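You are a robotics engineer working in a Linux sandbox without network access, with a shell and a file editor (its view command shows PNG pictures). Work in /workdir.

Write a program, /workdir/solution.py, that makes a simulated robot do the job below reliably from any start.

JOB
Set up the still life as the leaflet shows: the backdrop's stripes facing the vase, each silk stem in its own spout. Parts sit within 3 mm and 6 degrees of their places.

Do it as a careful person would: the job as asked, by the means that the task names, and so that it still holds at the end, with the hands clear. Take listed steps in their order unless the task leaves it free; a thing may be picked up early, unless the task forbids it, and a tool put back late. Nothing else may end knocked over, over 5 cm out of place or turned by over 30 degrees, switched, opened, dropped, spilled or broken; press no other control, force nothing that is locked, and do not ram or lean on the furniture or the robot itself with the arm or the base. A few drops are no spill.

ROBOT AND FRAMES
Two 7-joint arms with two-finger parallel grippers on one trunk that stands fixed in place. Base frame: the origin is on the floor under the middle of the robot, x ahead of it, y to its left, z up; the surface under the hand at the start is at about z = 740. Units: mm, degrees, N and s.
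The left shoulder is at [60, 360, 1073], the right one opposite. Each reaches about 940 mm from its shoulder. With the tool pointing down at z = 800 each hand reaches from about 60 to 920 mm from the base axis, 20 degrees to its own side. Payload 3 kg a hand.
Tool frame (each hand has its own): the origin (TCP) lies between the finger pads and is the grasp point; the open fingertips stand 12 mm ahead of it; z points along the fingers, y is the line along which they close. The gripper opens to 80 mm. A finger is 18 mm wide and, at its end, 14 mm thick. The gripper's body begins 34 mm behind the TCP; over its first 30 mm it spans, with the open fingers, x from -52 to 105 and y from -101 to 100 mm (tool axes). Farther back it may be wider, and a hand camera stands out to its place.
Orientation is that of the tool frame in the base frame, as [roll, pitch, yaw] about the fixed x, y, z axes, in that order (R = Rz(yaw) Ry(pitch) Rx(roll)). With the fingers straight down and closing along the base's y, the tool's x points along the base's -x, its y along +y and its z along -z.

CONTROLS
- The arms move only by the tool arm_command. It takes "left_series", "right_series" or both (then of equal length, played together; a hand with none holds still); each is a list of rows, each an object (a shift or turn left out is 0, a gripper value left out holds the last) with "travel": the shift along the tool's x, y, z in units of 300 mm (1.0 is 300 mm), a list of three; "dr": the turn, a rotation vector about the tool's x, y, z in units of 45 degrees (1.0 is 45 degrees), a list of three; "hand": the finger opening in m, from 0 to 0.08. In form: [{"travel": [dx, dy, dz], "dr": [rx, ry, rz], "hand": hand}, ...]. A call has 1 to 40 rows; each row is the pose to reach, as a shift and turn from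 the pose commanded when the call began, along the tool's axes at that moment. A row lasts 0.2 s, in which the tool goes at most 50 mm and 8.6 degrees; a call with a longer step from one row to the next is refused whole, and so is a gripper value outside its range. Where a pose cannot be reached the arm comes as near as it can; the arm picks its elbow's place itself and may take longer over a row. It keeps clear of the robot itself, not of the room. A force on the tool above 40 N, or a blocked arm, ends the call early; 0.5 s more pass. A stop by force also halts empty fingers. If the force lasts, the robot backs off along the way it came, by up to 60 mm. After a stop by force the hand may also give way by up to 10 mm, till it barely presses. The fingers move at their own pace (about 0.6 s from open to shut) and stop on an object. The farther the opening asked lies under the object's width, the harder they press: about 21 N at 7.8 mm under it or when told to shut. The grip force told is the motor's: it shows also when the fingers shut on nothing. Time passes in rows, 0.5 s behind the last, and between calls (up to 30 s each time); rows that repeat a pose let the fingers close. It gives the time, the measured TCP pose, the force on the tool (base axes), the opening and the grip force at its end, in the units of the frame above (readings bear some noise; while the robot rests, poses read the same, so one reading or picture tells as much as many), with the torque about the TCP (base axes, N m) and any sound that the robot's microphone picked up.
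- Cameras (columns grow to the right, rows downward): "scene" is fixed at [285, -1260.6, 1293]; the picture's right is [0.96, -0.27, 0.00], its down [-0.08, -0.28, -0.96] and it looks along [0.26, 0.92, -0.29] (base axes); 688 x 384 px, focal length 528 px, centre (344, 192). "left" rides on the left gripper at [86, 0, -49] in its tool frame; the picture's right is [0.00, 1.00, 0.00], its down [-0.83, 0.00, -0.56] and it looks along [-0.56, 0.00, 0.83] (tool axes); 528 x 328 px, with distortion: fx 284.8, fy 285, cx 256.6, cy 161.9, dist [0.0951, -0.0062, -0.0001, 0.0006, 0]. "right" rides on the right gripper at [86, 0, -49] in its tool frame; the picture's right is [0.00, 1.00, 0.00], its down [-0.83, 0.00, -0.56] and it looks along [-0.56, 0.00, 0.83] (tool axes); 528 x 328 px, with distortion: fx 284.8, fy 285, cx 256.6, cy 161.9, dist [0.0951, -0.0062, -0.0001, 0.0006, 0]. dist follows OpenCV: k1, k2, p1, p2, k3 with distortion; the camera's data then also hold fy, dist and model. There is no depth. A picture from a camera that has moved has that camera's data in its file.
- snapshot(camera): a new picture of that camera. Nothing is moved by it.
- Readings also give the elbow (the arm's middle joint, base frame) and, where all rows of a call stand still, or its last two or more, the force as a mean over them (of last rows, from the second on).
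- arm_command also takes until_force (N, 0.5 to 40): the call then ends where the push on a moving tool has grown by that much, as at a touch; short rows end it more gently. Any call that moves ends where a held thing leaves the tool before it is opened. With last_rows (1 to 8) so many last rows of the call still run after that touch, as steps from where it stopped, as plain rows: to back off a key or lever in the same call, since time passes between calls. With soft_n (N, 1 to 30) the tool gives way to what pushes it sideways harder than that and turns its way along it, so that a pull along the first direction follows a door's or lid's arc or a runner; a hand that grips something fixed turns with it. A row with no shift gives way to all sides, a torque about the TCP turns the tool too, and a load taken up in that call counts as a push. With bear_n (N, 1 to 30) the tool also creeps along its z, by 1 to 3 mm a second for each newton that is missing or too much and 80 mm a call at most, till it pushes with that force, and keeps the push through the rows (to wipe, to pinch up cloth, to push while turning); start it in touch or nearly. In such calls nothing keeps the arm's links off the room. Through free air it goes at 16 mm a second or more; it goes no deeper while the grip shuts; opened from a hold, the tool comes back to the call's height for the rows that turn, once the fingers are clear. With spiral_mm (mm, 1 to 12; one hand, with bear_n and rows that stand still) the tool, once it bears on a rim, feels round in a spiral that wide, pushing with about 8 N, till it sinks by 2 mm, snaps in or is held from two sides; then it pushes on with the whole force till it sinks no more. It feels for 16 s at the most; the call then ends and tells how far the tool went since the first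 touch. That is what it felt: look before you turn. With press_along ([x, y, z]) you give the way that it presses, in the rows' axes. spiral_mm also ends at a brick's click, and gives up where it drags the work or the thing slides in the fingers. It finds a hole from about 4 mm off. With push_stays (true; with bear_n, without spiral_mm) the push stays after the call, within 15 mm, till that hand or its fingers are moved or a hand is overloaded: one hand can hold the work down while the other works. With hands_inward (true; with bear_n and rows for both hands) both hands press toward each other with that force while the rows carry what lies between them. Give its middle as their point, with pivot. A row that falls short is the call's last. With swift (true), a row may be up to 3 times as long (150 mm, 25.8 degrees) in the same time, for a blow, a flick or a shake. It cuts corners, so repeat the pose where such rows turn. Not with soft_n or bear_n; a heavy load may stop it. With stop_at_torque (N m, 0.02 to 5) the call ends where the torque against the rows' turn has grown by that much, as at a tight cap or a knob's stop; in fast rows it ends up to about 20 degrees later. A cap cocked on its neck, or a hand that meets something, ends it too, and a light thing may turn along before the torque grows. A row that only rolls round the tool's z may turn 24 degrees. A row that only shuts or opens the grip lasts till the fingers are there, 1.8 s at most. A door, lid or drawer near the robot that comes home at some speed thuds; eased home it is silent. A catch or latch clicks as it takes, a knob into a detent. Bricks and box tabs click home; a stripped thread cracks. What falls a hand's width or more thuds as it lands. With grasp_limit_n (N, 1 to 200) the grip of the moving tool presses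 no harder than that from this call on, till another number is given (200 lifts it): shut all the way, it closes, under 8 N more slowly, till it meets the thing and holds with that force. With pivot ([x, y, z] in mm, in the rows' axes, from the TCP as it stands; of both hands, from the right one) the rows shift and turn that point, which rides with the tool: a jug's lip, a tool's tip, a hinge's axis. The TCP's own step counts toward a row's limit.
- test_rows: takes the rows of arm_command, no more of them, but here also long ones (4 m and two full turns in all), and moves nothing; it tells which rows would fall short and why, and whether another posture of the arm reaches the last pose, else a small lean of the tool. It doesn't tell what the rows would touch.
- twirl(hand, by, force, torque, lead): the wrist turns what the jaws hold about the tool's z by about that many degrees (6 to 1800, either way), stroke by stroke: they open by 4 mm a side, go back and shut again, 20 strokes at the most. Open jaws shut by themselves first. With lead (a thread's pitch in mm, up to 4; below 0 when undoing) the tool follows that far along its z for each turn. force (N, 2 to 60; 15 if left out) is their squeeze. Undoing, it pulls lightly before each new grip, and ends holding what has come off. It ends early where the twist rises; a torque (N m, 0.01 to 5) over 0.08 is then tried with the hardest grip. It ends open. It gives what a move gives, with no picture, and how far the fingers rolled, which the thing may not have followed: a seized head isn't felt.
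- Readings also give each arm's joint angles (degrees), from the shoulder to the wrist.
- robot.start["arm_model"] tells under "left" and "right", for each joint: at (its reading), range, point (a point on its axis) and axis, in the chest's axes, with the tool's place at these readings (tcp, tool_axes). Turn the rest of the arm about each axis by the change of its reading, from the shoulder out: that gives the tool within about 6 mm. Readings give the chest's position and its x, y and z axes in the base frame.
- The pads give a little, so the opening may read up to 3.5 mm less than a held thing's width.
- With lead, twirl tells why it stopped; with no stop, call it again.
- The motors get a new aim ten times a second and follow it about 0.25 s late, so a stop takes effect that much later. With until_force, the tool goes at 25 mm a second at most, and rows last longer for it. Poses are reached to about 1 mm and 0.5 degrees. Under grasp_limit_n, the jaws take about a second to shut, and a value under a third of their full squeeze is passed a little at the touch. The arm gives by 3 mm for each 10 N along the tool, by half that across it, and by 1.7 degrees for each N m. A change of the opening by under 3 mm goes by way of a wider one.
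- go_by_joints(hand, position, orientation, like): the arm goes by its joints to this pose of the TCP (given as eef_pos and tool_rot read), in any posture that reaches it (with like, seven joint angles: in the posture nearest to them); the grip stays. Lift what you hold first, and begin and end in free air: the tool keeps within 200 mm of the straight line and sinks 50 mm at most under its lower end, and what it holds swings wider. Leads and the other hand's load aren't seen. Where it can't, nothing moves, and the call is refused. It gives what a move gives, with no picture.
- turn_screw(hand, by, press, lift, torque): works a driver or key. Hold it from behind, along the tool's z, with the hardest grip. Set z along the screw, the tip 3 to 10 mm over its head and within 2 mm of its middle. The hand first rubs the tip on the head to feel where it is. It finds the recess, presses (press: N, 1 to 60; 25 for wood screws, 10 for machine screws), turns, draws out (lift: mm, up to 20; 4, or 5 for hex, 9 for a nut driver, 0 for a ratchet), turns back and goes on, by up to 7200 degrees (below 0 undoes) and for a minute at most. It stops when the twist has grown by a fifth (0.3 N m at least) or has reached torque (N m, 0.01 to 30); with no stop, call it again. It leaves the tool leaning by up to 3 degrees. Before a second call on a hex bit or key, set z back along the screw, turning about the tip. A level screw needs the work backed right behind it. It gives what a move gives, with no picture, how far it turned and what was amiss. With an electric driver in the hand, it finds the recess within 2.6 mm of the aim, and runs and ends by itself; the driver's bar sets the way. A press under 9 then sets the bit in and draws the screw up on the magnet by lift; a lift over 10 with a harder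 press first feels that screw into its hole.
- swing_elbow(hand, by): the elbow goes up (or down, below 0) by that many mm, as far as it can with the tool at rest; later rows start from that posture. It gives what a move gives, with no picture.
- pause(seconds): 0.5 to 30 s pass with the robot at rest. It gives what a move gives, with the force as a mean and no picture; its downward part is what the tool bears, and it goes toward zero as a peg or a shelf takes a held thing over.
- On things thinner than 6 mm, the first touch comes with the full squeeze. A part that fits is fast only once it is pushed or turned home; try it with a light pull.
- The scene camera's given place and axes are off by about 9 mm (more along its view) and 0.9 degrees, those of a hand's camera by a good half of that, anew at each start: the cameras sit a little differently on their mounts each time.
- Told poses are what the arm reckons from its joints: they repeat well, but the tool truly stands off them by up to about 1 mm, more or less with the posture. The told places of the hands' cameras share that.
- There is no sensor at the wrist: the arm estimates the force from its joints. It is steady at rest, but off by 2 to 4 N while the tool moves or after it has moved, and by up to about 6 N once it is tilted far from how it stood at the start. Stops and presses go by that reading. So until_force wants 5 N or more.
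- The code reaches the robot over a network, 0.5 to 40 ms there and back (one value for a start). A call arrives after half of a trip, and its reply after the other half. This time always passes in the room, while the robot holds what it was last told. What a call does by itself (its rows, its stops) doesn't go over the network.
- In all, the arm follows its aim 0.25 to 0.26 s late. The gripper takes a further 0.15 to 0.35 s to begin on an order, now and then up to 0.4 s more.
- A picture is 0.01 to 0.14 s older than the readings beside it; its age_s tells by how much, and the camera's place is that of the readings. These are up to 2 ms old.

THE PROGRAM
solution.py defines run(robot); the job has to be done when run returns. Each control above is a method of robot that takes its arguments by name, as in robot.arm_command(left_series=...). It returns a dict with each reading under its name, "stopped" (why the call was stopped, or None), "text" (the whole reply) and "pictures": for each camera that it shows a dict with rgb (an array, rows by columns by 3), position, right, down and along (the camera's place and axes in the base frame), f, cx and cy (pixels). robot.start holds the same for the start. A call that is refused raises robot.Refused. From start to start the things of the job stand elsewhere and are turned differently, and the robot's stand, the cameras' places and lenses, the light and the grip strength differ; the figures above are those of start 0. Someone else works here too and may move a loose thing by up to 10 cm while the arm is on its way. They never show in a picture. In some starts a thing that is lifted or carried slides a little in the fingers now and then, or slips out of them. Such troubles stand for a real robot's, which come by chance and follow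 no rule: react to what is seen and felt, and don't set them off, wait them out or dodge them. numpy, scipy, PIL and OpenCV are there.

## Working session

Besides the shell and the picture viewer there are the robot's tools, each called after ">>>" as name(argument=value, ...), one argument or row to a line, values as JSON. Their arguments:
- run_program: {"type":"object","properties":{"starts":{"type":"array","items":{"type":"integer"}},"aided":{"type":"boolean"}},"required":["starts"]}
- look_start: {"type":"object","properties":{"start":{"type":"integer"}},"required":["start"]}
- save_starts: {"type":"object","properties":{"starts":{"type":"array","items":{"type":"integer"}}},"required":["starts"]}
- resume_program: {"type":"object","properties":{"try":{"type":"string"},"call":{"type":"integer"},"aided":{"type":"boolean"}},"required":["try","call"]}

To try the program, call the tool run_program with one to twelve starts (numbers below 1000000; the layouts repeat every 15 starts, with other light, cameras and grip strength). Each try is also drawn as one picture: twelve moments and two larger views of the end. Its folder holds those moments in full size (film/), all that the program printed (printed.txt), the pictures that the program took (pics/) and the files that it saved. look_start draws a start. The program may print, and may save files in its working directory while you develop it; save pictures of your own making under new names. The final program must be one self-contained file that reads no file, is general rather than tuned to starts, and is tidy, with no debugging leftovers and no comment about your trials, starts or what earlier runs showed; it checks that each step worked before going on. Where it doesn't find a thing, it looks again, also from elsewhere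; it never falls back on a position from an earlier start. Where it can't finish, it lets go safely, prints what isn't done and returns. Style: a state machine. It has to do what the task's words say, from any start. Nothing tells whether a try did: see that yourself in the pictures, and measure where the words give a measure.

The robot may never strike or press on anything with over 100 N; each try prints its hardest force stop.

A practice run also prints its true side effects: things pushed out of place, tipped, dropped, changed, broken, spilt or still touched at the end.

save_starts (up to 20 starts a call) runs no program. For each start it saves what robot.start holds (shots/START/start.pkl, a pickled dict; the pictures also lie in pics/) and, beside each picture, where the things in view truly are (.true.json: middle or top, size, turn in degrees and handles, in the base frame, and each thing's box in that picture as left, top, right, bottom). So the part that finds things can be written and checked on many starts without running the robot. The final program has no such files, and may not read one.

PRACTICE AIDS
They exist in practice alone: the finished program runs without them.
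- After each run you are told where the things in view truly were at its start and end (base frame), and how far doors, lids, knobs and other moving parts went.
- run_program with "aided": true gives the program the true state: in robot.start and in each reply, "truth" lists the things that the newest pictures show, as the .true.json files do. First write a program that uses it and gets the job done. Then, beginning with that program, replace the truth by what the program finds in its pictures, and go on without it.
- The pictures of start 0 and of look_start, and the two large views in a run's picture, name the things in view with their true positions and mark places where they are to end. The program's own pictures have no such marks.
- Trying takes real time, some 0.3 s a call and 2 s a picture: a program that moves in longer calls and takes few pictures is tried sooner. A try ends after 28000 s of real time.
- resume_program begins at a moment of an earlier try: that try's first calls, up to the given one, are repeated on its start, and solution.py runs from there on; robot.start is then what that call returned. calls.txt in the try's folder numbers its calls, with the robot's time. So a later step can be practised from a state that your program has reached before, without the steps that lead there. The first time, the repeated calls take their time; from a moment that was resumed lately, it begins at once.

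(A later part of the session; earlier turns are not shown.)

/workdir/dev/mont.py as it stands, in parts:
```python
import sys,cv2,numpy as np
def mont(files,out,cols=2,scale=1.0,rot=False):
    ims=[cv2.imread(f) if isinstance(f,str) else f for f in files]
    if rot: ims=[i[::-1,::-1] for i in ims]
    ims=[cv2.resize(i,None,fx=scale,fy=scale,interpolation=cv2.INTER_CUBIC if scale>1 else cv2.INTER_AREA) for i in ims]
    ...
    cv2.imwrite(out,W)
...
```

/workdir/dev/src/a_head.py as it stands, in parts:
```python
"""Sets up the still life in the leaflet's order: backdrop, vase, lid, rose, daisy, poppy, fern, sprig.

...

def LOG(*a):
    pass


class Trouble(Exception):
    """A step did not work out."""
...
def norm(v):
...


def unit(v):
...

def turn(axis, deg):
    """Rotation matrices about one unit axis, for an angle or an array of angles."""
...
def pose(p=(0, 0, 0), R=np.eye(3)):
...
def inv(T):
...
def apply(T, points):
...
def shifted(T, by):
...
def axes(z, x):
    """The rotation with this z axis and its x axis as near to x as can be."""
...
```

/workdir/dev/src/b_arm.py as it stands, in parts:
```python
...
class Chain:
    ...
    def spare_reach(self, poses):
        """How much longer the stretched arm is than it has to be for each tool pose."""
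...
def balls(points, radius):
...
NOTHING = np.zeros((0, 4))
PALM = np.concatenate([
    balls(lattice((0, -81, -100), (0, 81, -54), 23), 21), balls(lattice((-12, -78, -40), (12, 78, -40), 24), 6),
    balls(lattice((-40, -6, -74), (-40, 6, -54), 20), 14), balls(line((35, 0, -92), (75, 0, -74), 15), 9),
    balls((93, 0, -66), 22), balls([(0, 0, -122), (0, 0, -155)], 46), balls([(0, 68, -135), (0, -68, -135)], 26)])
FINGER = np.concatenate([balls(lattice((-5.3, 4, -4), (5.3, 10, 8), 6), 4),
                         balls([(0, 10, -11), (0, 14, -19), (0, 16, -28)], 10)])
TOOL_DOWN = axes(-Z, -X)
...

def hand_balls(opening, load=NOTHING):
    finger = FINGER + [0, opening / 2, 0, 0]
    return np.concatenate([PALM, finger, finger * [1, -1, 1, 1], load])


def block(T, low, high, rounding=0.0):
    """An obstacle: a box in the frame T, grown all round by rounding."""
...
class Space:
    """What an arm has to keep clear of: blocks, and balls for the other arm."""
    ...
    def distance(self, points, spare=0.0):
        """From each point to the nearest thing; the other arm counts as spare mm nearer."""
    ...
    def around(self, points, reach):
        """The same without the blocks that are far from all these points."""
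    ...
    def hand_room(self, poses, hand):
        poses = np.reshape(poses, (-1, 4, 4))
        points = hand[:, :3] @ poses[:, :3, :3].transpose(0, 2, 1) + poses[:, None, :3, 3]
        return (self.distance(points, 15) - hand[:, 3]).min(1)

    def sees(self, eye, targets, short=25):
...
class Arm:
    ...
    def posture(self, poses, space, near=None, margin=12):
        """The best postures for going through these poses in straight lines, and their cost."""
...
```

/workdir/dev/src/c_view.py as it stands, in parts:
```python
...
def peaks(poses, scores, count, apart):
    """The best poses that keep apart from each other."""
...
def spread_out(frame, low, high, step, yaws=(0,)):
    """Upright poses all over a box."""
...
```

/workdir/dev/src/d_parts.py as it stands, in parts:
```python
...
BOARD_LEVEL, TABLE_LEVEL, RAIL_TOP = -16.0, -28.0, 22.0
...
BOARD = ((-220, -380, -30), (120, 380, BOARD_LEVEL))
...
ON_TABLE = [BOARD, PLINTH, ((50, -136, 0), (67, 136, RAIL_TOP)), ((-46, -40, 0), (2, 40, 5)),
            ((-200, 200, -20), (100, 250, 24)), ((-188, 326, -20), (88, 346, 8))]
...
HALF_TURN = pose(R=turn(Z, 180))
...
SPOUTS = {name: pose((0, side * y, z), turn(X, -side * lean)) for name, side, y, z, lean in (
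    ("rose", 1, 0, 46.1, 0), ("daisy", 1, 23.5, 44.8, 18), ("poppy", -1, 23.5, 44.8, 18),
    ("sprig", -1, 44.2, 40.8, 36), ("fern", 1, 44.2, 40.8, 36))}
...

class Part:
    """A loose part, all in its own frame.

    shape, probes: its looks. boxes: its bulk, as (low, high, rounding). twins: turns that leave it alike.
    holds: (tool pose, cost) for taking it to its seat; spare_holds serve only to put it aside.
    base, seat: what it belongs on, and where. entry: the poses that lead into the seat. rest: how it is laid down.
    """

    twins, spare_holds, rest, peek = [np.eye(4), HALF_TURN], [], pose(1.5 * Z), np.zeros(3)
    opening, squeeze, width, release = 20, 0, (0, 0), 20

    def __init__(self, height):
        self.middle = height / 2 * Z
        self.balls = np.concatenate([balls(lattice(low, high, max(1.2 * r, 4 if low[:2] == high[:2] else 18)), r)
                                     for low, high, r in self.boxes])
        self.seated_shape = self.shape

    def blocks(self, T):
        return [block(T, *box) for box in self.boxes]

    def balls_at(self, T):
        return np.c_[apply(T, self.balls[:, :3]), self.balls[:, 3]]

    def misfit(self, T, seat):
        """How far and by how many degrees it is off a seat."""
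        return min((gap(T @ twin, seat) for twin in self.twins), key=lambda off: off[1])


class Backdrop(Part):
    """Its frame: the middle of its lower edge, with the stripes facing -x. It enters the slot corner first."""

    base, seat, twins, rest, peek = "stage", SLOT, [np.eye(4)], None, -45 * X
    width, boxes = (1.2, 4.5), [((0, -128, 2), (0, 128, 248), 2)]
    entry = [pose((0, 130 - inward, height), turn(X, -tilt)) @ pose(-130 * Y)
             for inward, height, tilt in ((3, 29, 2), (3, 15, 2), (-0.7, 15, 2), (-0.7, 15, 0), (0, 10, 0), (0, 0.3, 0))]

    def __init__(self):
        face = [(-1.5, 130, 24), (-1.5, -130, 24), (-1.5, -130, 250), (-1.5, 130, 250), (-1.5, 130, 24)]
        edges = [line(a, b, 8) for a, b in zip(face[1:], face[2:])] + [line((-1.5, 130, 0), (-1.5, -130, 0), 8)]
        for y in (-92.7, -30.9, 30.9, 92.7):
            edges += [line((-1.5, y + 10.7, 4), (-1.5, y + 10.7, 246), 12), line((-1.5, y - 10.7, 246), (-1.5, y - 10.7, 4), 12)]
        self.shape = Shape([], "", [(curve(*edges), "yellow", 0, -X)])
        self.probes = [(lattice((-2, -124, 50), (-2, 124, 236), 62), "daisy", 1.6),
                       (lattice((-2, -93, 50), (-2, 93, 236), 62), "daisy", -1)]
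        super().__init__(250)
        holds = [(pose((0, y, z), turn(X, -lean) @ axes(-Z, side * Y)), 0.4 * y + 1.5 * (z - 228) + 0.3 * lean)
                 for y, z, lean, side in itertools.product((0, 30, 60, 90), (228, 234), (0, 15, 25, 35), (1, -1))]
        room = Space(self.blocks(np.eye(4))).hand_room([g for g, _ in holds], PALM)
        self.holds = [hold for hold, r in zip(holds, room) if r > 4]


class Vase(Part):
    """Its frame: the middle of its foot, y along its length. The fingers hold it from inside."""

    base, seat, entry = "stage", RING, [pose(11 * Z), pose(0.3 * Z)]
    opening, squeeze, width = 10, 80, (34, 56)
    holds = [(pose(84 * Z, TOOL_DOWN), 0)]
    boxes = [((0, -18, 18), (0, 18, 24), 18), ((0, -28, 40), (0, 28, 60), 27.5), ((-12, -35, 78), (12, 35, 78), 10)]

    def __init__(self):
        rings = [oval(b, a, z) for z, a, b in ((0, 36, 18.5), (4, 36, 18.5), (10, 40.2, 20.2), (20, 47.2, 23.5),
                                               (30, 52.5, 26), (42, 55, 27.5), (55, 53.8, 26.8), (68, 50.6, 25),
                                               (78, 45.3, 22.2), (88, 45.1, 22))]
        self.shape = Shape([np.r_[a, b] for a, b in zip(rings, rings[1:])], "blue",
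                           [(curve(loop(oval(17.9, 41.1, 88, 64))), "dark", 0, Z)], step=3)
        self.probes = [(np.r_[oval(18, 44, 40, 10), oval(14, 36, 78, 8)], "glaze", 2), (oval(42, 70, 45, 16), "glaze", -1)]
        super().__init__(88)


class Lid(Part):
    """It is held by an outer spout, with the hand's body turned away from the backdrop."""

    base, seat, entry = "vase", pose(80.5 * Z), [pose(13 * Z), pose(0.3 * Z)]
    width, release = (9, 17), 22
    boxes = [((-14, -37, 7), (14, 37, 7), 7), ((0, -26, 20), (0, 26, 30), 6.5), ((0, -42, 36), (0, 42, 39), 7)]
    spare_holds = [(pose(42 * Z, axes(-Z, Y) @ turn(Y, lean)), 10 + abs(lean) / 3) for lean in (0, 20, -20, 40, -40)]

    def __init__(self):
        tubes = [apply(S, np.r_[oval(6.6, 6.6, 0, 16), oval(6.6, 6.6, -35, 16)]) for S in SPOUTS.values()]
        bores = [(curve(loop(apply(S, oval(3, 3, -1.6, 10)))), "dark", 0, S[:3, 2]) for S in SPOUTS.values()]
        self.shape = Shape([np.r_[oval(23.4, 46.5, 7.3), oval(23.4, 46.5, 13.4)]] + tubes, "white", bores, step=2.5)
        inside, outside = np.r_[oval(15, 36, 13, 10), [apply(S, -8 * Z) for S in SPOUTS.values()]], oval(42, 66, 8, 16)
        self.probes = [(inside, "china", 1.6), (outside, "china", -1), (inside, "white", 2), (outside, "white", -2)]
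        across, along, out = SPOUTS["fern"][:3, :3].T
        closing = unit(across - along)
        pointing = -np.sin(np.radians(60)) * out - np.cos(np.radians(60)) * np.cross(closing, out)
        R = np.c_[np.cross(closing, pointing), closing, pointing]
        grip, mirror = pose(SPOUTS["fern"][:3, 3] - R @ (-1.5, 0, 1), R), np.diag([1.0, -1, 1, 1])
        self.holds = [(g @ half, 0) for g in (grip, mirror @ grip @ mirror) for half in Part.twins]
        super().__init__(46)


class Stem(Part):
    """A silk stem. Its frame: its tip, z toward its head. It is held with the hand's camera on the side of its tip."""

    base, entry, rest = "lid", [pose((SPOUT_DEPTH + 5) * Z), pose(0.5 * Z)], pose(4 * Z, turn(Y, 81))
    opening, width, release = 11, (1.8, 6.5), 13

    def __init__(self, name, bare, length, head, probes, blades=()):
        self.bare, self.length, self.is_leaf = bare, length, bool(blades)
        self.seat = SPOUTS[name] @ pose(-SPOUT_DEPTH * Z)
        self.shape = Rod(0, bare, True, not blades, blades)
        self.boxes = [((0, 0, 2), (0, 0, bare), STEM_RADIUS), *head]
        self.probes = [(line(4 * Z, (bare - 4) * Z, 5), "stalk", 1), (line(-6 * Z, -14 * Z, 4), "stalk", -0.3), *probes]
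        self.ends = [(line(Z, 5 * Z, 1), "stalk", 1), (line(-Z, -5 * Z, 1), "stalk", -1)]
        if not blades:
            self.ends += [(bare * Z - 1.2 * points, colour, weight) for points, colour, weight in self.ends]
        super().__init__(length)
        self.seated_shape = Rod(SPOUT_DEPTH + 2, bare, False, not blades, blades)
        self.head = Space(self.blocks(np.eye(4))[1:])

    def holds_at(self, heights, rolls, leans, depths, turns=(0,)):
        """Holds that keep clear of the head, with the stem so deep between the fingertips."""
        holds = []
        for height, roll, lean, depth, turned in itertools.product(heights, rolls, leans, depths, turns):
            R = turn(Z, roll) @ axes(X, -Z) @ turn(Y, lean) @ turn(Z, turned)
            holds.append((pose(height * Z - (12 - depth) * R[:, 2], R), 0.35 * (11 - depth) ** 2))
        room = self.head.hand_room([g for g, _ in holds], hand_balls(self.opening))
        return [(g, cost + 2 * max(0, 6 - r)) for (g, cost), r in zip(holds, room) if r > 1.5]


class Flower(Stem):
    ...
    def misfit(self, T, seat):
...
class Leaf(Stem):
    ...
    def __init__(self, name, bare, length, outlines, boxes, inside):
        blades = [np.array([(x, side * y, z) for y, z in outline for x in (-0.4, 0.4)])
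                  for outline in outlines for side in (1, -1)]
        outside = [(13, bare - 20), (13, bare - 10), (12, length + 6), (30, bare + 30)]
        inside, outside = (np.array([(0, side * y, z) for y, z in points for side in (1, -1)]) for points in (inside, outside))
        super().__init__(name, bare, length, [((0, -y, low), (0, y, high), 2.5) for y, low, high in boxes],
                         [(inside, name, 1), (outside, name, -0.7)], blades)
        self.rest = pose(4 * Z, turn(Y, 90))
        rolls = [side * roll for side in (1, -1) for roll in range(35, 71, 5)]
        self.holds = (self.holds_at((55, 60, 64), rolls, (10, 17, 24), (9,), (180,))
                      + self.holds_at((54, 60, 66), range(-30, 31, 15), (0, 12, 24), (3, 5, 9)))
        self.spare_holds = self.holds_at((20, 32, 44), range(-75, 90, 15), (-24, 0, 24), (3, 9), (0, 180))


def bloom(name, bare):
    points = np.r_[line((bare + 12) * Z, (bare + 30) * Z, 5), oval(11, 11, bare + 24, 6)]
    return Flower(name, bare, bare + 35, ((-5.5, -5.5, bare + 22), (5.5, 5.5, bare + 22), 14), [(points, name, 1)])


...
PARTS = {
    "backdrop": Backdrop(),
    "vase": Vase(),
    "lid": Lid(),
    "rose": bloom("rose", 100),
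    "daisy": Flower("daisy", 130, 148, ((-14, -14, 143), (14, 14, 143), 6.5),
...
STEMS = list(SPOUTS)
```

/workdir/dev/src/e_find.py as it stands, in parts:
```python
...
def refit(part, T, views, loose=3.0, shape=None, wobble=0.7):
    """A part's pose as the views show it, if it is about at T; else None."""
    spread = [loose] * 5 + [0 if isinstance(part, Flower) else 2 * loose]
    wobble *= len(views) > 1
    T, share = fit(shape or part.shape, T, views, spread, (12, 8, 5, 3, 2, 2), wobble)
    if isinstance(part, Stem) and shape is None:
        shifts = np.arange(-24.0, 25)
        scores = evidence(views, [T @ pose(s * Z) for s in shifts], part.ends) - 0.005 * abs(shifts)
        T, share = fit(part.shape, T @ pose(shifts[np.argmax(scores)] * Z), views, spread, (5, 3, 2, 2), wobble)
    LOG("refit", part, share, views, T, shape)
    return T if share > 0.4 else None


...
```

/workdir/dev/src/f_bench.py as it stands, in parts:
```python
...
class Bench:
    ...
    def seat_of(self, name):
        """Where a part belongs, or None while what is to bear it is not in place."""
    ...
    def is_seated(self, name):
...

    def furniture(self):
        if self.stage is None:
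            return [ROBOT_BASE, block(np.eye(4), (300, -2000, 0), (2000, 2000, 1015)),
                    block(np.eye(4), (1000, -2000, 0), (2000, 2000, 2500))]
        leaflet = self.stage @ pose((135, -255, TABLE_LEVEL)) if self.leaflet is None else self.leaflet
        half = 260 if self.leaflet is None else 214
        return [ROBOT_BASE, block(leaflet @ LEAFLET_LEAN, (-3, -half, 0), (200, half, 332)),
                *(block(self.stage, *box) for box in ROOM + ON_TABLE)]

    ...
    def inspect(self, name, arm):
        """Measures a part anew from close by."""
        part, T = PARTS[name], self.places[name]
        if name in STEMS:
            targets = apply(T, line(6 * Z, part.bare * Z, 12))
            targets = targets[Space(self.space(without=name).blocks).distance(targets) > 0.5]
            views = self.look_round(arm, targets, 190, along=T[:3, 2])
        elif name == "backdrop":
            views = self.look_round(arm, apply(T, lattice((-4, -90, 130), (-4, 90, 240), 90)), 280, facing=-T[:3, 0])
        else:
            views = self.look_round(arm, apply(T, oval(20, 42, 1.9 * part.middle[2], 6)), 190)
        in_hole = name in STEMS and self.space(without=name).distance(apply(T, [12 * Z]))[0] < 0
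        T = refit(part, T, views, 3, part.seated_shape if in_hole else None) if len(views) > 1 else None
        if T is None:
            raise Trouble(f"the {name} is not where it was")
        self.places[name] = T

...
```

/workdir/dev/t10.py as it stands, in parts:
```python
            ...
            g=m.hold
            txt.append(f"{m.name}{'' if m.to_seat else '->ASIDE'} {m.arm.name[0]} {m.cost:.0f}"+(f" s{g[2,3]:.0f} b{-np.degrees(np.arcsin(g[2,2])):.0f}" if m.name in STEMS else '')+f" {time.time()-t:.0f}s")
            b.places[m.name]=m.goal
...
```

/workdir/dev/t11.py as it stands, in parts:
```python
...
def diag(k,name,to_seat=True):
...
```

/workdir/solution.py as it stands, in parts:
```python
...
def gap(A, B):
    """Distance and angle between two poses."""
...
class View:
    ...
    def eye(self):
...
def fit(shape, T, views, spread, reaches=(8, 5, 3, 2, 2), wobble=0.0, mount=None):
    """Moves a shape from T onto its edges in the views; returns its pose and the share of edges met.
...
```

>>> look_start(
  start=9,
)

```text
time: 0.0
left_eef_pos: [498.0, 165.4, 1095.2]
left_tool_rot: [-180.0, 0.0, 179.9]
left_contact_force: [0.0, 0.0, 0.0]
left_wrist_torque: [0.0, 0.0, 0.0]
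left_opening: 80.0
left_grasp_force: 0.1
left_joint angles: [17.0, -12.9, 6.6, 129.2, 1.6, 63.5, 22.6]
left_elbow: [66.0, 347.9, 1399.0]
right_eef_pos: [526.9, -262.9, 1133.9]
right_tool_rot: [180.0, 0.0, -180.0]
right_contact_force: [0.0, 0.0, 0.0]
right_wrist_torque: [0.0, 0.0, 0.0]
right_opening: 80.0
right_grasp_force: 0.0
right_joint angles: [5.9, -14.6, 5.3, 125.2, 1.4, 69.3, 10.6]
right_elbow: [59.1, -351.9, 1400.0]
chest position: [-0.0, 0.0, 1073.1]
chest axes: [[1.0, 0.0, 0.0], [0.0, 1.0, 0.0], [0.0, 0.0, 1.0]]
pictures: runs/012_start9/pics/000_scene.png, runs/012_start9/pics/000_right.png, runs/012_start9/pics/000_left.png
```

```bash
cd /workdir/dev; cp -r src src_old3; python3 - <<'E'
def sub(s,a,b,n=1):
    assert s.count(a)>=1,a
    return s.replace(a,b)
p='src/a_head.py'; s=open(p).read()
s=sub(s,'''def LOG(*a):
    pass


''','')
s=sub(s,"rose, daisy, poppy, fern, sprig.","rose, daisy, poppy, sprig, fern.")
open(p,'w').write(s)

p='src/e_find.py'; s=open(p).read()
s=sub(s,'''    LOG("refit", part, share, views, T, shape)
''','')
s=sub(s,'''views, spread, (5, 3, 2, 2), wobble)
''','''views, spread, (5, 3, 2, 2), wobble)
        if part.is_leaf:
            T, _ = fit(Rod(0, part.bare, tip=True), T, views, (1, 1, 1.5, 1, 1, 0), (3, 2, 2))
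''')
open(p,'w').write(s)

p='src/b_arm.py'; s=open(p).read()
s=sub(s,'''        poses = np.reshape(poses, (-1, 4, 4))
        points = hand[:, :3] @ poses[:, :3, :3].transpose(0, 2, 1) + poses[:, None, :3, 3]
        return (self.distance(points, 15) - hand[:, 3]).min(1)
''','''        poses, rooms = np.reshape(poses, (-1, 4, 4)), []
        for some in np.array_split(poses, len(poses) * len(hand) // 8000 + 1):
            points = hand[:, :3] @ some[:, :3, :3].transpose(0, 2, 1) + some[:, None, :3, 3]
            rooms.append((self.distance(points, 15) - hand[:, 3]).min(1))
        return np.concatenate(rooms)
''')
s=sub(s,'''def hand_balls(opening, load=NOTHING):
    finger = FINGER + [0, opening / 2, 0, 0]
    return np.concatenate([PALM, finger, finger * [1, -1, 1, 1], load])
''','''def finger_balls(opening):
    finger = FINGER + [0, opening / 2, 0, 0]
    return np.r_[finger, finger * [1, -1, 1, 1]]


def hand_balls(opening, load=NOTHING):
    return np.concatenate([PALM, finger_balls(opening), load])
''')
open(p,'w').write(s)

p='src/d_parts.py'; s=open(p).read()
s=sub(s,'''class Part:
    """A loose part, all in its own frame.

    shape, probes: its looks. boxes: its bulk, as (low, high, rounding). twins: turns that leave it alike.
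    holds: (tool pose, cost) for taking it to its seat; spare_holds serve only to put it aside.
''','''class Grip:
    """A family of holds, each a tool pose in a part's frame with a cost, less those that come too near some blocks.

    The fingers come and go at opening; they are told squeeze, and then have to read within width.
    """

    def __init__(self, holds, opening, width, squeeze=0, blocks=None, hand=None):
        self.opening, self.width, self.squeeze = opening, width, squeeze
        self.holds, self.costs = (np.array(x, float) for x in zip(*holds))
        if blocks:
            room = Space(blocks).hand_room(self.holds, hand_balls(opening) if hand is None else hand)
            self.holds, self.costs = self.holds[room > 1.5], (self.costs + 2 * np.maximum(0, 6 - room))[room > 1.5]


class Part:
    """A loose part, all in its own frame.

    shape, probes: its looks. boxes: its bulk, as (low, high, rounding). twins: turns that leave it alike.
    grips: the first takes it to its seat; the others serve only to put it aside.
''')
s=sub(s,'''    twins, spare_holds, rest, peek = [np.eye(4), HALF_TURN], [], pose(1.5 * Z), np.zeros(3)
    opening, squeeze, width, release = 20, 0, (0, 0), 20
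''','''    twins, rest, peek = [np.eye(4), HALF_TURN], pose(1.5 * Z), np.zeros(3)
''')
s=sub(s,"    def blocks(self, T):\n        return [block(T, *box)","    def blocks(self, T=np.eye(4)):\n        return [block(T, *box)")
s=sub(s,"    width, boxes = (1.2, 4.5), [((0, -128, 2), (0, 128, 248), 2)]","    boxes = [((0, -128, 2), (0, 128, 248), 2)]")
s=sub(s,'''        room = Space(self.blocks(np.eye(4))).hand_room([g for g, _ in holds], PALM)
        self.holds = [hold for hold, r in zip(holds, room) if r > 4]
''','''        self.grips = [Grip(holds, 22, (1.2, 4.5), blocks=self.blocks(2 * np.eye(4) - pose(-2 * Z)), hand=PALM)]
'''.replace("2 * np.eye(4) - pose(-2 * Z)","pose(2 * Z)"))
s=sub(s,'''    opening, squeeze, width = 10, 80, (34, 56)
    holds = [(pose(84 * Z, TOOL_DOWN), 0)]
''','''    grips = [Grip([(pose(84 * Z, TOOL_DOWN), 0)], 12, (34, 56), squeeze=80)]
''')
s=sub(s,'''    width, release = (9, 17), 22
''','')
s=sub(s,'''    spare_holds = [(pose(42 * Z, axes(-Z, Y) @ turn(Y, lean)), 10 + abs(lean) / 3) for lean in (0, 20, -20, 40, -40)]
''','')
a=s.index('        across, along, out = SPOUTS["fern"]'); b=s.index("class Stem(Part)")
s=s[:a]+'''        super().__init__(46)
        others = [block(S, -30 * Z, -6.5 * Z, 6.5) for name, S in SPOUTS.items() if name != "fern"] + self.blocks()[:1]
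        spare = [(SPOUTS["fern"] @ self.spout_hold(roll, lean), 15 + 0.2 * abs(lean))
                 for roll in range(-60, 61, 15) for lean in range(-80, 81, 20)]
        spare = Grip(spare, 20, (9, 17), blocks=others)
        middle = [(SPOUTS["rose"] @ self.spout_hold(0, lean), 10 + 0.3 * abs(lean)) for lean in range(-40, 41, 20)]
        self.grips = [Grip(self.both_ways([(SPOUTS["fern"] @ self.spout_hold(-45, 60), 0)]), 21, (9, 17)),
                      Grip(self.both_ways([*zip(spare.holds, spare.costs), *middle]), 20, (9, 17))]

    @staticmethod
    def spout_hold(roll, lean):
        R = turn(Z, roll) @ axes(-Z, Y) @ turn(Y, lean)
        return pose(-R @ (-1.5, 0, 1), R)

    @staticmethod
    def both_ways(holds):
        mirror = np.diag([1.0, -1, 1, 1])
        return [(g @ half, cost) for hold, cost in holds for g in (hold, mirror @ hold @ mirror) for half in Part.twins]


'''+s[b:]
s=sub(s,'''    opening, width, release = 14, (1.8, 6.5), 15
''','')
s=sub(s,'''"""A silk stem. Its frame: its tip, z toward its head. It is held with the hand's camera on the side of its tip."""''','''"""A silk stem. Its frame: its tip, z toward its head."""''')
a=s.index("        self.head = Space(self.blocks(np.eye(4))[1:])"); b=s.index("    def misfit(self, T, seat):\n        return norm(T[:3, 3] - seat")
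s=s[:a]+'''
    @staticmethod
    def holds(heights, rolls, leans, depths, turns=(0,)):
        """Holds from the side, with the stem so deep between the fingertips. Unturned, the camera is toward its tip."""
        for height, roll, lean, depth, turned in itertools.product(heights, rolls, leans, depths, turns):
            R = turn(Z, roll) @ axes(X, -Z) @ turn(Y, lean) @ turn(Z, turned)
            yield pose(height * Z - (12 - depth) * R[:, 2], R), 0.35 * (11 - depth) ** 2

    def stalk_grip(self, holds):
        return Grip(holds, 11, (1.8, 6.5), blocks=self.blocks()[1:])


class Flower(Stem):
    twins = [pose(R=turn(Z, roll)) for roll in range(0, 360, 6)]

    def __init__(self, name, bare, length, head, probes):
        super().__init__(name, bare, length, [((0, 0, bare + 4), (0, 0, bare + 8), 4.5), head], probes)
        low = self.holds((51, 58, 65, 72), (0,), (0, 10, 20), (3, 4.5, 7, 10))
        anywhere = self.holds(range(bare - 5, 12, -6), (0,), range(-36, 37, 12), (3, 5, 9), (0, 180))
        across_head = self.holds([head[0][2]], (0,), range(-36, 37, 12), (7,), range(0, 360, 20))
        self.grips = [
            self.stalk_grip([(g, cost + 0.3 * (g[2, 3] - 50) + 25 * abs(g[2, 2] + 0.2)) for g, cost in low]),
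            self.stalk_grip([(g, cost + 0.1 * abs(g[2, 3] - 0.6 * bare) + 15 * abs(g[2, 2])) for g, cost in anywhere]),
            Grip([(g, 50 + 40 * abs(g[2, 1])) for g, _ in across_head], 60, (20, 54), blocks=self.blocks()[:2])]

'''+s[b:]
a=s.index("        self.holds = (self.holds_at((55, 60, 64)"); b=s.index("def bloom")
s=s[:a]+'''        standing = self.holds((55, 60, 64), rolls, (10, 17, 24), (9,), (180,))
        lying = self.holds((54, 60, 66), range(-30, 31, 15), (0, 12, 24), (3, 5, 9))
        self.grips = [self.stalk_grip([*standing, *lying]),
                      self.stalk_grip(self.holds(range(20, 70, 12), range(-75, 90, 15), (-24, 0, 24), (3, 9), (0, 180)))]


'''+s[b:]
open(p,'w').write(s)
E
cat > src/g_plan.py <<'E'


# ---------------------------------------------------------------- planning a part's way

class Move:
    """A part's way in one hand: the hold, the part's poses at either end and the arm's posture to begin with."""

    def __init__(self, name, arm, grip, hold, lift, to_seat):
        self.name, self.part, self.arm, self.grip, self.hold = name, PARTS[name], arm, grip, hold
        self.lift, self.to_seat = lift, to_seat
        self.start = self.goal = self.posture = self.cost = None

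    def pick_path(self, start):
        """The tool's poses: looking, ready, at the part, lifted."""
        at = start @ self.hold
        ready = at @ pose(-50 * Z)
        return [shifted(ready, start[:3, :3] @ self.part.peek), ready, at, shifted(at, self.lift)]

    def place_path(self, goal):
        """The tool's poses: arrival, over the place, at the place, drawn back."""
        at = goal @ self.hold
        over = goal @ self.part.entry[0] @ self.hold if self.to_seat else shifted(at, 12 * Z)
        return [shifted(over, 25 * (goal[:3, 2] if self.to_seat else Z)), over, at, at @ pose(-50 * Z)]

    @property
    def held(self):
        """Where the part is while it is in the hand."""
        return self.arm.T @ inv(self.hold)


def crowding(space, poses, opening):
    """A cost for each tool pose: how close the hand comes to things there and on its way in; infinite if it hits."""
    space, cost = space.around(poses[:, :3, 3], 260), np.zeros(len(poses))
    checks = [(0, PALM[::9], 4, 0, 0)]
    for back in (0, 20, 45):
        checks += [(back, finger_balls(opening), -0.7, 4, 7), (back, PALM, 4, 22, 1.5)]
    for back, hand, least, plenty, weight in checks:
        free = np.isfinite(cost)
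        room = space.hand_room(poses[free] @ pose(-back * Z), hand)
        cost[free] += np.where(room < least, np.inf, weight * (np.maximum(0, plenty - room) + 4 * np.maximum(0, 1 - room))
                               / (1 + back / 10))
    return cost


class Planner(Bench):
    """Chooses what to move next, with which hand and which hold."""

    def __init__(self, robot):
        super().__init__(robot)
        self.tried = {name: [] for name in PARTS}

    def lift_of(self, name):
        """Out of a hole or slot along the part, else straight up."""
        return 55 * (self.places[name][:3, 2] if self.is_sunk(name) else Z)

    def goals(self, name, to_seat):
        """The poses that a part may be brought to, and their costs."""
        spots = [(self.seat_of(name), 0)] if to_seat else self.free_spots(name)
        twins = np.array(PARTS[name].twins)
        return np.reshape([T @ twins for T, _ in spots], (-1, 4, 4)), np.repeat([cost for _, cost in spots], len(twins))

    def free_spots(self, name):
        """Poses in which a part can lie on the board with room round it, each with a cost."""
        part = PARTS[name]
        if part.rest is None:
            return []
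        centre = apply(part.rest, part.middle) * [1, 1, 0]
        poses = spread_out(self.stage, (-170, -330, BOARD_LEVEL), (60, 330, BOARD_LEVEL), 25, range(0, 360, 45))
        poses = poses @ shifted(part.rest, -centre)
        points = part.balls[::3, :3] @ poses[:, :3, :3].transpose(0, 2, 1) + poses[:, None, :3, 3]
        on_board = apply(inv(self.stage), points)[..., :2]
        edge = np.minimum(on_board - BOARD[0][:2], BOARD[1][:2] - on_board).min((1, 2))
        things = [block(self.stage, *box) for box in ON_TABLE[1:]] + [block(self.stage, (30, -170, 0), (200, 170, 250))]
        things += [b for other, T in self.places.items() if other != name for b in PARTS[other].blocks(T)]
        room = Space(things).hand_room(poses, part.balls[::3])
        costs = np.maximum(0, 45 - room) + np.maximum(0, 50 - edge)
        scores = np.where((room > 12) & (edge > 20), 200 - costs + self.random.uniform(0, 3, len(costs)), 0)
        return [(T, costs[np.argmin(abs(poses - T).sum((1, 2)))]) for T in peaks(poses, scores, 12, 40)]

    @staticmethod
    def reach(arm, paths, costs, space, near, tries=2):
        """The best of some paths that the arm can follow, as (cost, index, first posture)."""
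        found = []
        for k in np.argsort(costs)[:3 * tries]:
            if np.isfinite(costs[k]) and len(found) < tries:
                way = arm.posture(paths(k), space, near)
                if way:
                    found.append((costs[k] + way[1], k, way[0][0]))
        return min(found, default=None)

    @staticmethod
    def tool_costs(poses, grip, arms, space):
        """For tool poses: near the end of the reach, pointing upward, or among things."""
        spare = np.max([arm.chain.spare_reach(poses) for arm in arms], axis=0)
        costs = 2 * np.maximum(0, 20 - spare) + 60 * np.maximum(0, poses[:, 2, 2] + 0.2)
        possible = (poses[:, 2, 2] < 0.4) & (spare > 4)
        costs[~possible] = np.inf
        if possible.any():
            costs[possible] += crowding(space, poses[possible], grip.opening)
        return costs

    def placing_costs(self, grip, hold, goals, arms, space):
        poses = goals[0] @ hold
        return self.tool_costs(poses, grip, arms, space) + 25 * abs(poses[:, 1, 2]) + goals[1]

    def moves_with(self, grip, name, to_seat, goals, arms, space):
        """A few good ways to take a part to one of the goals with this grip."""
        starts, lift = self.places[name] @ np.array(PARTS[name].twins), self.lift_of(name)
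        poses = (starts[None] @ grip.holds[:, None]).reshape(-1, 4, 4)
        costs = np.repeat(grip.costs, len(starts)) + self.tool_costs(poses, grip, arms, space)
        costs += 25 * (poses[:, 2, 2] + 1) * (len(starts) > 2)
        for tool in self.tried[name]:
            costs += 40 * (norm(poses[:, :3, 3] - tool[:3, 3]) < 6) * (norm(poses[:, :3, 2] - tool[:3, 2]) < 0.2)
        costs, options, moves = costs.reshape(len(grip.holds), -1), [], []
        for k in np.argsort(costs.min(1)):
            if not np.isfinite(costs[k].min()) or len(options) >= 60:
                break
            placing = self.placing_costs(grip, grip.holds[k], goals, arms, space)
            if np.isfinite(placing.min()):
                options.append((costs[k].min() + placing.min(), k, placing))
        for _, k, placing in sorted(options):
            for arm in arms:
                move = Move(name, arm, grip, grip.holds[k], lift, to_seat)
                pick = self.reach(arm, lambda j: move.pick_path(starts[j]), costs[k], space, arm.home)
                place = pick and self.reach(arm, lambda j: move.place_path(goals[0][j]), placing, space, pick[2])
                if place:
                    move.start, move.posture, move.goal = starts[pick[1]], pick[2], goals[0][place[1]]
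                    move.cost = pick[0] + place[0]
                    moves.append(move)
            if len(moves) >= 8:
                break
        return moves

    def plan(self, name, to_seat, arms=None, extra=()):
        """The best way to take a part to its seat or to a free spot, or None."""
        goals, space, moves = self.goals(name, to_seat), self.space(without=name, extra=extra), []
        for grip in PARTS[name].grips[:1 if to_seat else None]:
            if len(goals[0]) and not any(move.cost < 130 for move in moves):
                moves += self.moves_with(grip, name, to_seat, goals, arms or list(self.arms.values()), space)
        return min(moves, key=lambda move: move.cost, default=None)

    def in_the_way(self, name):
        """The loose parts that have to be put aside before this one is moved."""
        part, T, seat = PARTS[name], self.places[name], self.seat_of(name)
        rise = unit(self.lift_of(name))
        swept = Space([b for by in range(9, 70, 3) for b in part.blocks(shifted(T, by * rise))])
        landing = Space([b for by in range(0, 70, 10) for b in part.blocks(seat @ pose(by * Z))])
        for other in PARTS:
            if other == name or other not in self.places or self.is_seated(other):
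                continue
            spheres = PARTS[other].balls_at(self.places[other])
            near = [(space.distance(spheres[:, :3]) - spheres[:, 3]).min() for space in (swept, landing)]
            x, y, _ = apply(inv(self.stage), spheres[:, :3]).T
            if near[0] < (8 if name == "backdrop" else -0.5) or near[1] < 12:
                yield other
            elif name == "backdrop" and near[1] < 200 and x.max() > 40:
                wall = [block(seat, (-12, -130, 0), (12, 130, 250), 15)]
                if x.mean() > 58 and abs(y.mean()) < 190 or not self.plan(other, False, extra=wall):
                    yield other

    def next_move(self, name):
        """First what lies in the way; then the part itself, by way of a free spot if no hold suits both ends."""
        for other in self.in_the_way(name):
            move = self.plan(other, False)
            if move:
                return move
        move = self.plan(name, True) or self.plan(name, False)
        middles = {other: apply(T, PARTS[other].middle) for other, T in self.places.items()}
        for other in sorted(middles, key=lambda other: norm(middles[other] - middles[name]))[1:]:
            if not move and not self.is_seated(other) and norm(middles[other] - middles[name]) < 200:
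                move = self.plan(other, False)
        if not move:
            raise Trouble(f"there is no way to take the {name}")
        return move
E
python3 - <<'E'
p='/workdir/dev/src/f_bench.py'; s=open(p).read()
s=s.replace('''    def furniture(self):''','''    def is_sunk(self, name):
        """Whether its lower end sticks in a hole or a slot."""
        return self.space(without=name).distance(apply(self.places[name], [12 * Z]))[0] < 0

    def furniture(self):''')
s=s.replace('''        in_hole = name in STEMS and self.space(without=name).distance(apply(T, [12 * Z]))[0] < 0
        T = refit(part, T, views, 3, part.seated_shape if in_hole else None) if len(views) > 1 else None
''','''        T = refit(part, T, views, 3, self.shape_of(name)) if len(views) > 1 else None
''').replace('''    def furniture(self):''','''    def shape_of(self, name):
        """The looks of a part with its lower end hidden, if it is."""
        return PARTS[name].seated_shape if self.is_sunk(name) else None

    def furniture(self):''')
open(p,'w').write(s)
E
sed -i 's/f" s{g\[2,3\]:.0f} b/f" o{m.grip.opening} s{g[2,3]:.0f} b/' t10.py
python3 - <<'E'
import sys; sys.path.insert(0,'/workdir/dev')
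import os; os.chdir('/workdir/dev')
from dv import *
for n,p in PARTS.items(): print(n,[len(g.holds) for g in p.grips])
across, along, out = SPOUTS["fern"][:3, :3].T
closing = unit(across - along)
pointing = -np.sin(np.radians(60)) * out - np.cos(np.radians(60)) * np.cross(closing, out)
R = np.c_[np.cross(closing, pointing), closing, pointing]
print(pose(SPOUTS["fern"][:3, 3] - R @ (-1.5, 0, 1), R))
for r in (-45,45):
  for l in (30,-30): print(r,l,SPOUTS['fern']@Lid.spout_hold(r,l))
E
```

```text
Traceback (most recent call last):
  File "<stdin>", line 112, in <module>
  File "<stdin>", line 2, in sub
AssertionError:     opening, width, release = 14, (1.8, 6.5), 15

Traceback (most recent call last):
  File "<stdin>", line 4, in <module>
AttributeError: 'Backdrop' object has no attribute 'grips'
```

```bash
cd /workdir/dev; python3 - <<'E'
def sub(s,a,b,n=1):
    assert s.count(a)>=1,a
    return s.replace(a,b)
p='src/d_parts.py'; s=open(p).read()
s=sub(s,'''class Part:
    """A loose part, all in its own frame.

    shape, probes: its looks. boxes: its bulk, as (low, high, rounding). twins: turns that leave it alike.
    holds: (tool pose, cost) for taking it to its seat; spare_holds serve only to put it aside.
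''','''class Grip:
    """A family of holds, each a tool pose in a part's frame with a cost, less those that come too near some blocks.

    The fingers come and go at opening; they are told squeeze, and then have to read within width.
    """

    def __init__(self, holds, opening, width, squeeze=0, blocks=None, hand=None):
        self.opening, self.width, self.squeeze = opening, width, squeeze
        self.holds, self.costs = (np.array(x, float) for x in zip(*holds))
        if blocks:
            room = Space(blocks).hand_room(self.holds, hand_balls(opening) if hand is None else hand)
            self.holds, self.costs = self.holds[room > 1.5], (self.costs + 2 * np.maximum(0, 6 - room))[room > 1.5]


class Part:
    """A loose part, all in its own frame.

    shape, probes: its looks. boxes: its bulk, as (low, high, rounding). twins: turns that leave it alike.
    grips: the first takes it to its seat; the others serve only to put it aside.
''')
s=sub(s,'''    twins, spare_holds, rest, peek = [np.eye(4), HALF_TURN], [], pose(1.5 * Z), np.zeros(3)
    opening, squeeze, width, release = 20, 0, (0, 0), 20
''','''    twins, rest, peek = [np.eye(4), HALF_TURN], pose(1.5 * Z), np.zeros(3)
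''')
s=sub(s,"    def blocks(self, T):\n        return [block(T, *box)","    def blocks(self, T=np.eye(4)):\n        return [block(T, *box)")
s=sub(s,"    width, boxes = (1.2, 4.5), [((0, -128, 2), (0, 128, 248), 2)]","    boxes = [((0, -128, 2), (0, 128, 248), 2)]")
s=sub(s,'''        room = Space(self.blocks(np.eye(4))).hand_room([g for g, _ in holds], PALM)
        self.holds = [hold for hold, r in zip(holds, room) if r > 4]
''','''        self.grips = [Grip(holds, 22, (1.2, 4.5), blocks=self.blocks(pose(2 * Z)), hand=PALM)]
''')
s=sub(s,'''    opening, squeeze, width = 10, 80, (34, 56)
    holds = [(pose(84 * Z, TOOL_DOWN), 0)]
''','''    grips = [Grip([(pose(84 * Z, TOOL_DOWN), 0)], 12, (34, 56), squeeze=80)]
''')
s=sub(s,'''    width, release = (9, 17), 22
''','')
s=sub(s,'''    spare_holds = [(pose(42 * Z, axes(-Z, Y) @ turn(Y, lean)), 10 + abs(lean) / 3) for lean in (0, 20, -20, 40, -40)]
''','')
a=s.index('        across, along, out = SPOUTS["fern"]'); b=s.index("class Stem(Part)")
s=s[:a]+'''        super().__init__(46)
        others = [block(S, -30 * Z, -6.5 * Z, 6.5) for name, S in SPOUTS.items() if name != "fern"] + self.blocks()[:1]
        spare = [(SPOUTS["fern"] @ self.spout_hold(roll, lean), 15 + 0.2 * abs(lean))
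                 for roll in range(-60, 61, 15) for lean in range(-80, 81, 20)]
        spare = Grip(spare, 20, (9, 17), blocks=others)
        middle = [(SPOUTS["rose"] @ self.spout_hold(0, lean), 10 + 0.3 * abs(lean)) for lean in range(-40, 41, 20)]
        self.grips = [Grip(self.both_ways([(SPOUTS["fern"] @ self.spout_hold(-45, 30), 0)]), 21, (9, 17)),
                      Grip(self.both_ways([*zip(spare.holds, spare.costs), *middle]), 20, (9, 17))]

    @staticmethod
    def spout_hold(roll, lean):
        R = turn(Z, roll) @ axes(-Z, Y) @ turn(Y, lean)
        return pose(-R @ (-1.5, 0, 1), R)

    @staticmethod
    def both_ways(holds):
        mirror = np.diag([1.0, -1, 1, 1])
        return [(g @ half, cost) for hold, cost in holds for g in (hold, mirror @ hold @ mirror) for half in Part.twins]


'''+s[b:]
s=sub(s,'''    opening, width, release = 11, (1.8, 6.5), 13
''','')
s=sub(s,'''"""A silk stem. Its frame: its tip, z toward its head. It is held with the hand's camera on the side of its tip."""''','''"""A silk stem. Its frame: its tip, z toward its head."""''')
a=s.index("        self.head = Space(self.blocks(np.eye(4))[1:])"); b=s.index("    def misfit(self, T, seat):\n        return norm(T[:3, 3] - seat")
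s=s[:a]+'''
    @staticmethod
    def holds(heights, rolls, leans, depths, turns=(0,)):
        """Holds from the side, with the stem so deep between the fingertips. Unturned, the camera is toward its tip."""
        for height, roll, lean, depth, turned in itertools.product(heights, rolls, leans, depths, turns):
            R = turn(Z, roll) @ axes(X, -Z) @ turn(Y, lean) @ turn(Z, turned)
            yield pose(height * Z - (12 - depth) * R[:, 2], R), 0.35 * (11 - depth) ** 2

    def stalk_grip(self, holds):
        return Grip(holds, 11, (1.8, 6.5), blocks=self.blocks()[1:])


class Flower(Stem):
    twins = [pose(R=turn(Z, roll)) for roll in range(0, 360, 6)]

    def __init__(self, name, bare, length, head, probes):
        super().__init__(name, bare, length, [((0, 0, bare + 4), (0, 0, bare + 8), 4.5), head], probes)
        low = self.holds((51, 58, 65, 72), (0,), (0, 10, 20), (3, 4.5, 7, 10))
        anywhere = self.holds(range(bare - 5, 12, -6), (0,), range(-36, 37, 12), (3, 5, 9), (0, 180))
        across_head = self.holds([head[0][2]], (0,), range(-36, 37, 12), (7,), range(0, 360, 20))
        self.grips = [
            self.stalk_grip([(g, cost + 0.3 * (g[2, 3] - 50) + 25 * abs(g[2, 2] + 0.2)) for g, cost in low]),
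            self.stalk_grip([(g, cost + 0.1 * abs(g[2, 3] - 0.6 * bare) + 15 * abs(g[2, 2])) for g, cost in anywhere]),
            Grip([(g, 50 + 40 * abs(g[2, 1])) for g, _ in across_head], 60, (20, 54), blocks=self.blocks()[:2])]

'''+s[b:]
a=s.index("        self.holds = (self.holds_at((55, 60, 64)"); b=s.index("def bloom")
s=s[:a]+'''        standing = self.holds((55, 60, 64), rolls, (10, 17, 24), (9,), (180,))
        lying = self.holds((54, 60, 66), range(-30, 31, 15), (0, 12, 24), (3, 5, 9))
        self.grips = [self.stalk_grip([*standing, *lying]),
                      self.stalk_grip(self.holds(range(20, 70, 12), range(-75, 90, 15), (-24, 0, 24), (3, 9), (0, 180)))]


'''+s[b:]
open(p,'w').write(s)
E
python3 - <<'E'
import sys; sys.path.insert(0,'/workdir/dev')
import os; os.chdir('/workdir/dev')
from dv import *
for n,p in PARTS.items(): print(n,[len(g.holds) for g in p.grips])
across, along, out = SPOUTS["fern"][:3, :3].T
closing = unit(across - along)
pointing = -np.sin(np.radians(60)) * out - np.cos(np.radians(60)) * np.cross(closing, out)
R = np.c_[np.cross(closing, pointing), closing, pointing]
W=pose(SPOUTS["fern"][:3, 3] - R @ (-1.5, 0, 1), R)
for r in (-45,45,135,-135):
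  for l in (30,-30): print(r,l,np.round(gap(W,SPOUTS['fern']@Lid.spout_hold(r,l)),2))
E
```

```text
backdrop [37]
vase [1]
lid [4, 252]
rose [48, 527, 105]
daisy [48, 693, 105]
poppy [48, 671, 105]
sprig [219, 506]
fern [265, 585]
-45 30 [0. 0.]
-45 -30 [ 1.8 60. ]
45 30 [ 1.13 90.  ]
45 -30 [  2.47 104.48]
135 30 [  1.6 180. ]
135 -30 [  3. 180.]
-135 30 [ 1.13 90.  ]
-135 -30 [  2.47 104.48]
```

```bash
cd /workdir/dev; (python3 t10.py 0 1 2 3 4 5 6 > /tmp/a.txt 2>&1 & python3 t10.py 7 8 9 10 11 12 13 14 > /tmp/b.txt 2>&1; wait; cat /tmp/a.txt /tmp/b.txt)
```

```text
0 | poppy->ASIDE l 125 o11 s51 b-0 0s | backdrop l 55 0s | vase r 42 0s | lid r 53 0s | rose r 143 o11 s74 b10 0s | daisy l 95 o11 s59 b10 0s | poppy r 70 o11 s65 b10 0s | sprig l 150 o11 s61 b24 0s | fern l 91 o11 s65 b24 0s
1 | backdrop l 73 0s | poppy->ASIDE r 60 o11 s60 b10 1s | vase r 30 0s | lid r 41 0s | daisy->ASIDE r 52 o11 s66 b10 2s | rose r 146 o11 s67 b10 0s | daisy r 85 o11 s53 b20 1s | poppy r 60 o11 s52 b10 1s | sprig r 151 o11 s61 b17 0s | fern l 85 o11 s65 b24 0s
2 | backdrop l 114 0s | vase r 53 0s | lid l 57 0s | rose l 89 o11 s66 b10 0s | daisy->ASIDE r 65 o11 s113 b-0 3s | daisy r 90 o11 s53 b20 0s | poppy r 119 o11 s74 b10 0s | sprig r 138 o11 s61 b24 0s | fern l 85 o11 s65 b24 0s
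3 | rose->ASIDE l 91 o11 s53 b20 1s | backdrop l 42 0s | vase r 36 0s | lid r 51 0s | rose r 99 o11 s65 b10 0s | daisy l 99 o11 s61 b20 0s | poppy->ASIDE l 146 o60 s144 b24 2s | poppy r 71 o11 s52 b10 0s | sprig l 135 o11 s61 b24 0s | fern l 92 o11 s65 b24 0s
4 | poppy->ASIDE l 126 o11 s38 b12 4s | backdrop l 64 1s | vase r 53 0s | lid r 48 0s | rose l 175 o11 s53 b10 0s | daisy l 124 o11 s67 b10 0s | poppy r 72 o11 s52 b10 0s | sprig l 135 o11 s61 b24 0s | fern l 101 o11 s65 b24 0s
5 | poppy->ASIDE r 122 o60 s144 b24 1s | backdrop l 96 0s | vase r 45 0s | lid r 63 0s | rose l 121 o11 s75 b20 0s | daisy l 103 o11 s74 b10 0s | poppy r 60 o11 s52 b10 1s | sprig r 146 o11 s61 b17 0s | fern l 91 o11 s65 b24 0s
6 | rose->ASIDE l 171 o11 s81 b-36 3s | backdrop l 39 0s | vase r 37 0s | lid r 47 0s | rose r 93 o11 s53 b20 0s | daisy l 95 o11 s52 b10 0s | poppy r 110 o11 s67 b10 0s | sprig l 134 o11 s61 b24 0s | fern l 97 o11 s65 b24 0s
7 | poppy->ASIDE l 100 o11 s66 b10 1s | backdrop l 51 0s | vase r 45 0s | lid r 44 0s | rose r 110 o11 s52 b10 1s | daisy r 188 o11 s51 b-0 1s | poppy r 69 o11 s52 b10 0s | sprig l 146 o11 s61 b24 0s | fern l 91 o11 s65 b24 0s
8 | lid->ASIDE r 119 0s | backdrop r 73 5s | vase r 46 0s | lid r 52 0s | rose l 166 o11 s65 b-0 1s | daisy l 99 o11 s68 b20 1s | poppy r 85 o11 s59 b10 1s | sprig r 149 o11 s61 b17 0s | fern l 94 o11 s65 b24 0s
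9 | backdrop l 173 0s | vase r 40 0s | lid r 55 0s | FAIL rose | daisy l 108 o11 s73 b10 1s | poppy r 102 o11 s67 b10 0s | sprig r 139 o11 s61 b24 0s | fern l 97 o11 s65 b24 0s
10 | backdrop r 77 0s | vase r 41 0s | lid r 53 0s | rose r 170 o11 s51 b-0 0s | daisy r 113 o11 s52 b10 0s | poppy r 170 o11 s74 b10 0s | sprig r 146 o11 s61 b17 1s | fern l 103 o11 s65 b24 0s
11 | poppy->ASIDE l 82 o11 s110 b24 1s | backdrop l 65 0s | vase r 43 0s | lid r 53 0s | rose l 111 o11 s73 b10 1s | daisy l 148 o11 s53 b10 0s | poppy r 68 o11 s65 b10 0s | sprig l 140 o11 s61 b24 0s | fern l 89 o11 s65 b24 0s
12 | poppy->ASIDE l 95 o11 s104 b24 2s | backdrop l 116 0s | vase r 46 0s | lid r 48 0s | rose l 159 o11 s74 b10 0s | FAIL daisy | poppy r 72 o11 s65 b10 0s | sprig r 142 o11 s61 b17 0s | fern l 103 o11 s65 b24 0s
13 | backdrop l 120 0s | vase r 37 0s | lid r 46 0s | rose r 145 o11 s67 b10 0s | daisy l 97 o11 s73 b10 0s | poppy l 127 o11 s73 b10 0s | sprig r 143 o11 s61 b17 0s | fern l 96 o11 s65 b24 0s
14 | vase->ASIDE r 25 0s | rose->ASIDE l 128 o11 s84 b12 2s | backdrop l 48 0s | vase r 37 0s | lid r 51 0s | rose l 119 o11 s52 b10 1s | daisy l 128 o11 s74 b10 0s | poppy r 97 o11 s59 b10 1s | sprig l 138 o11 s61 b24 0s | fern l 94 o11 s65 b24 0s
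```

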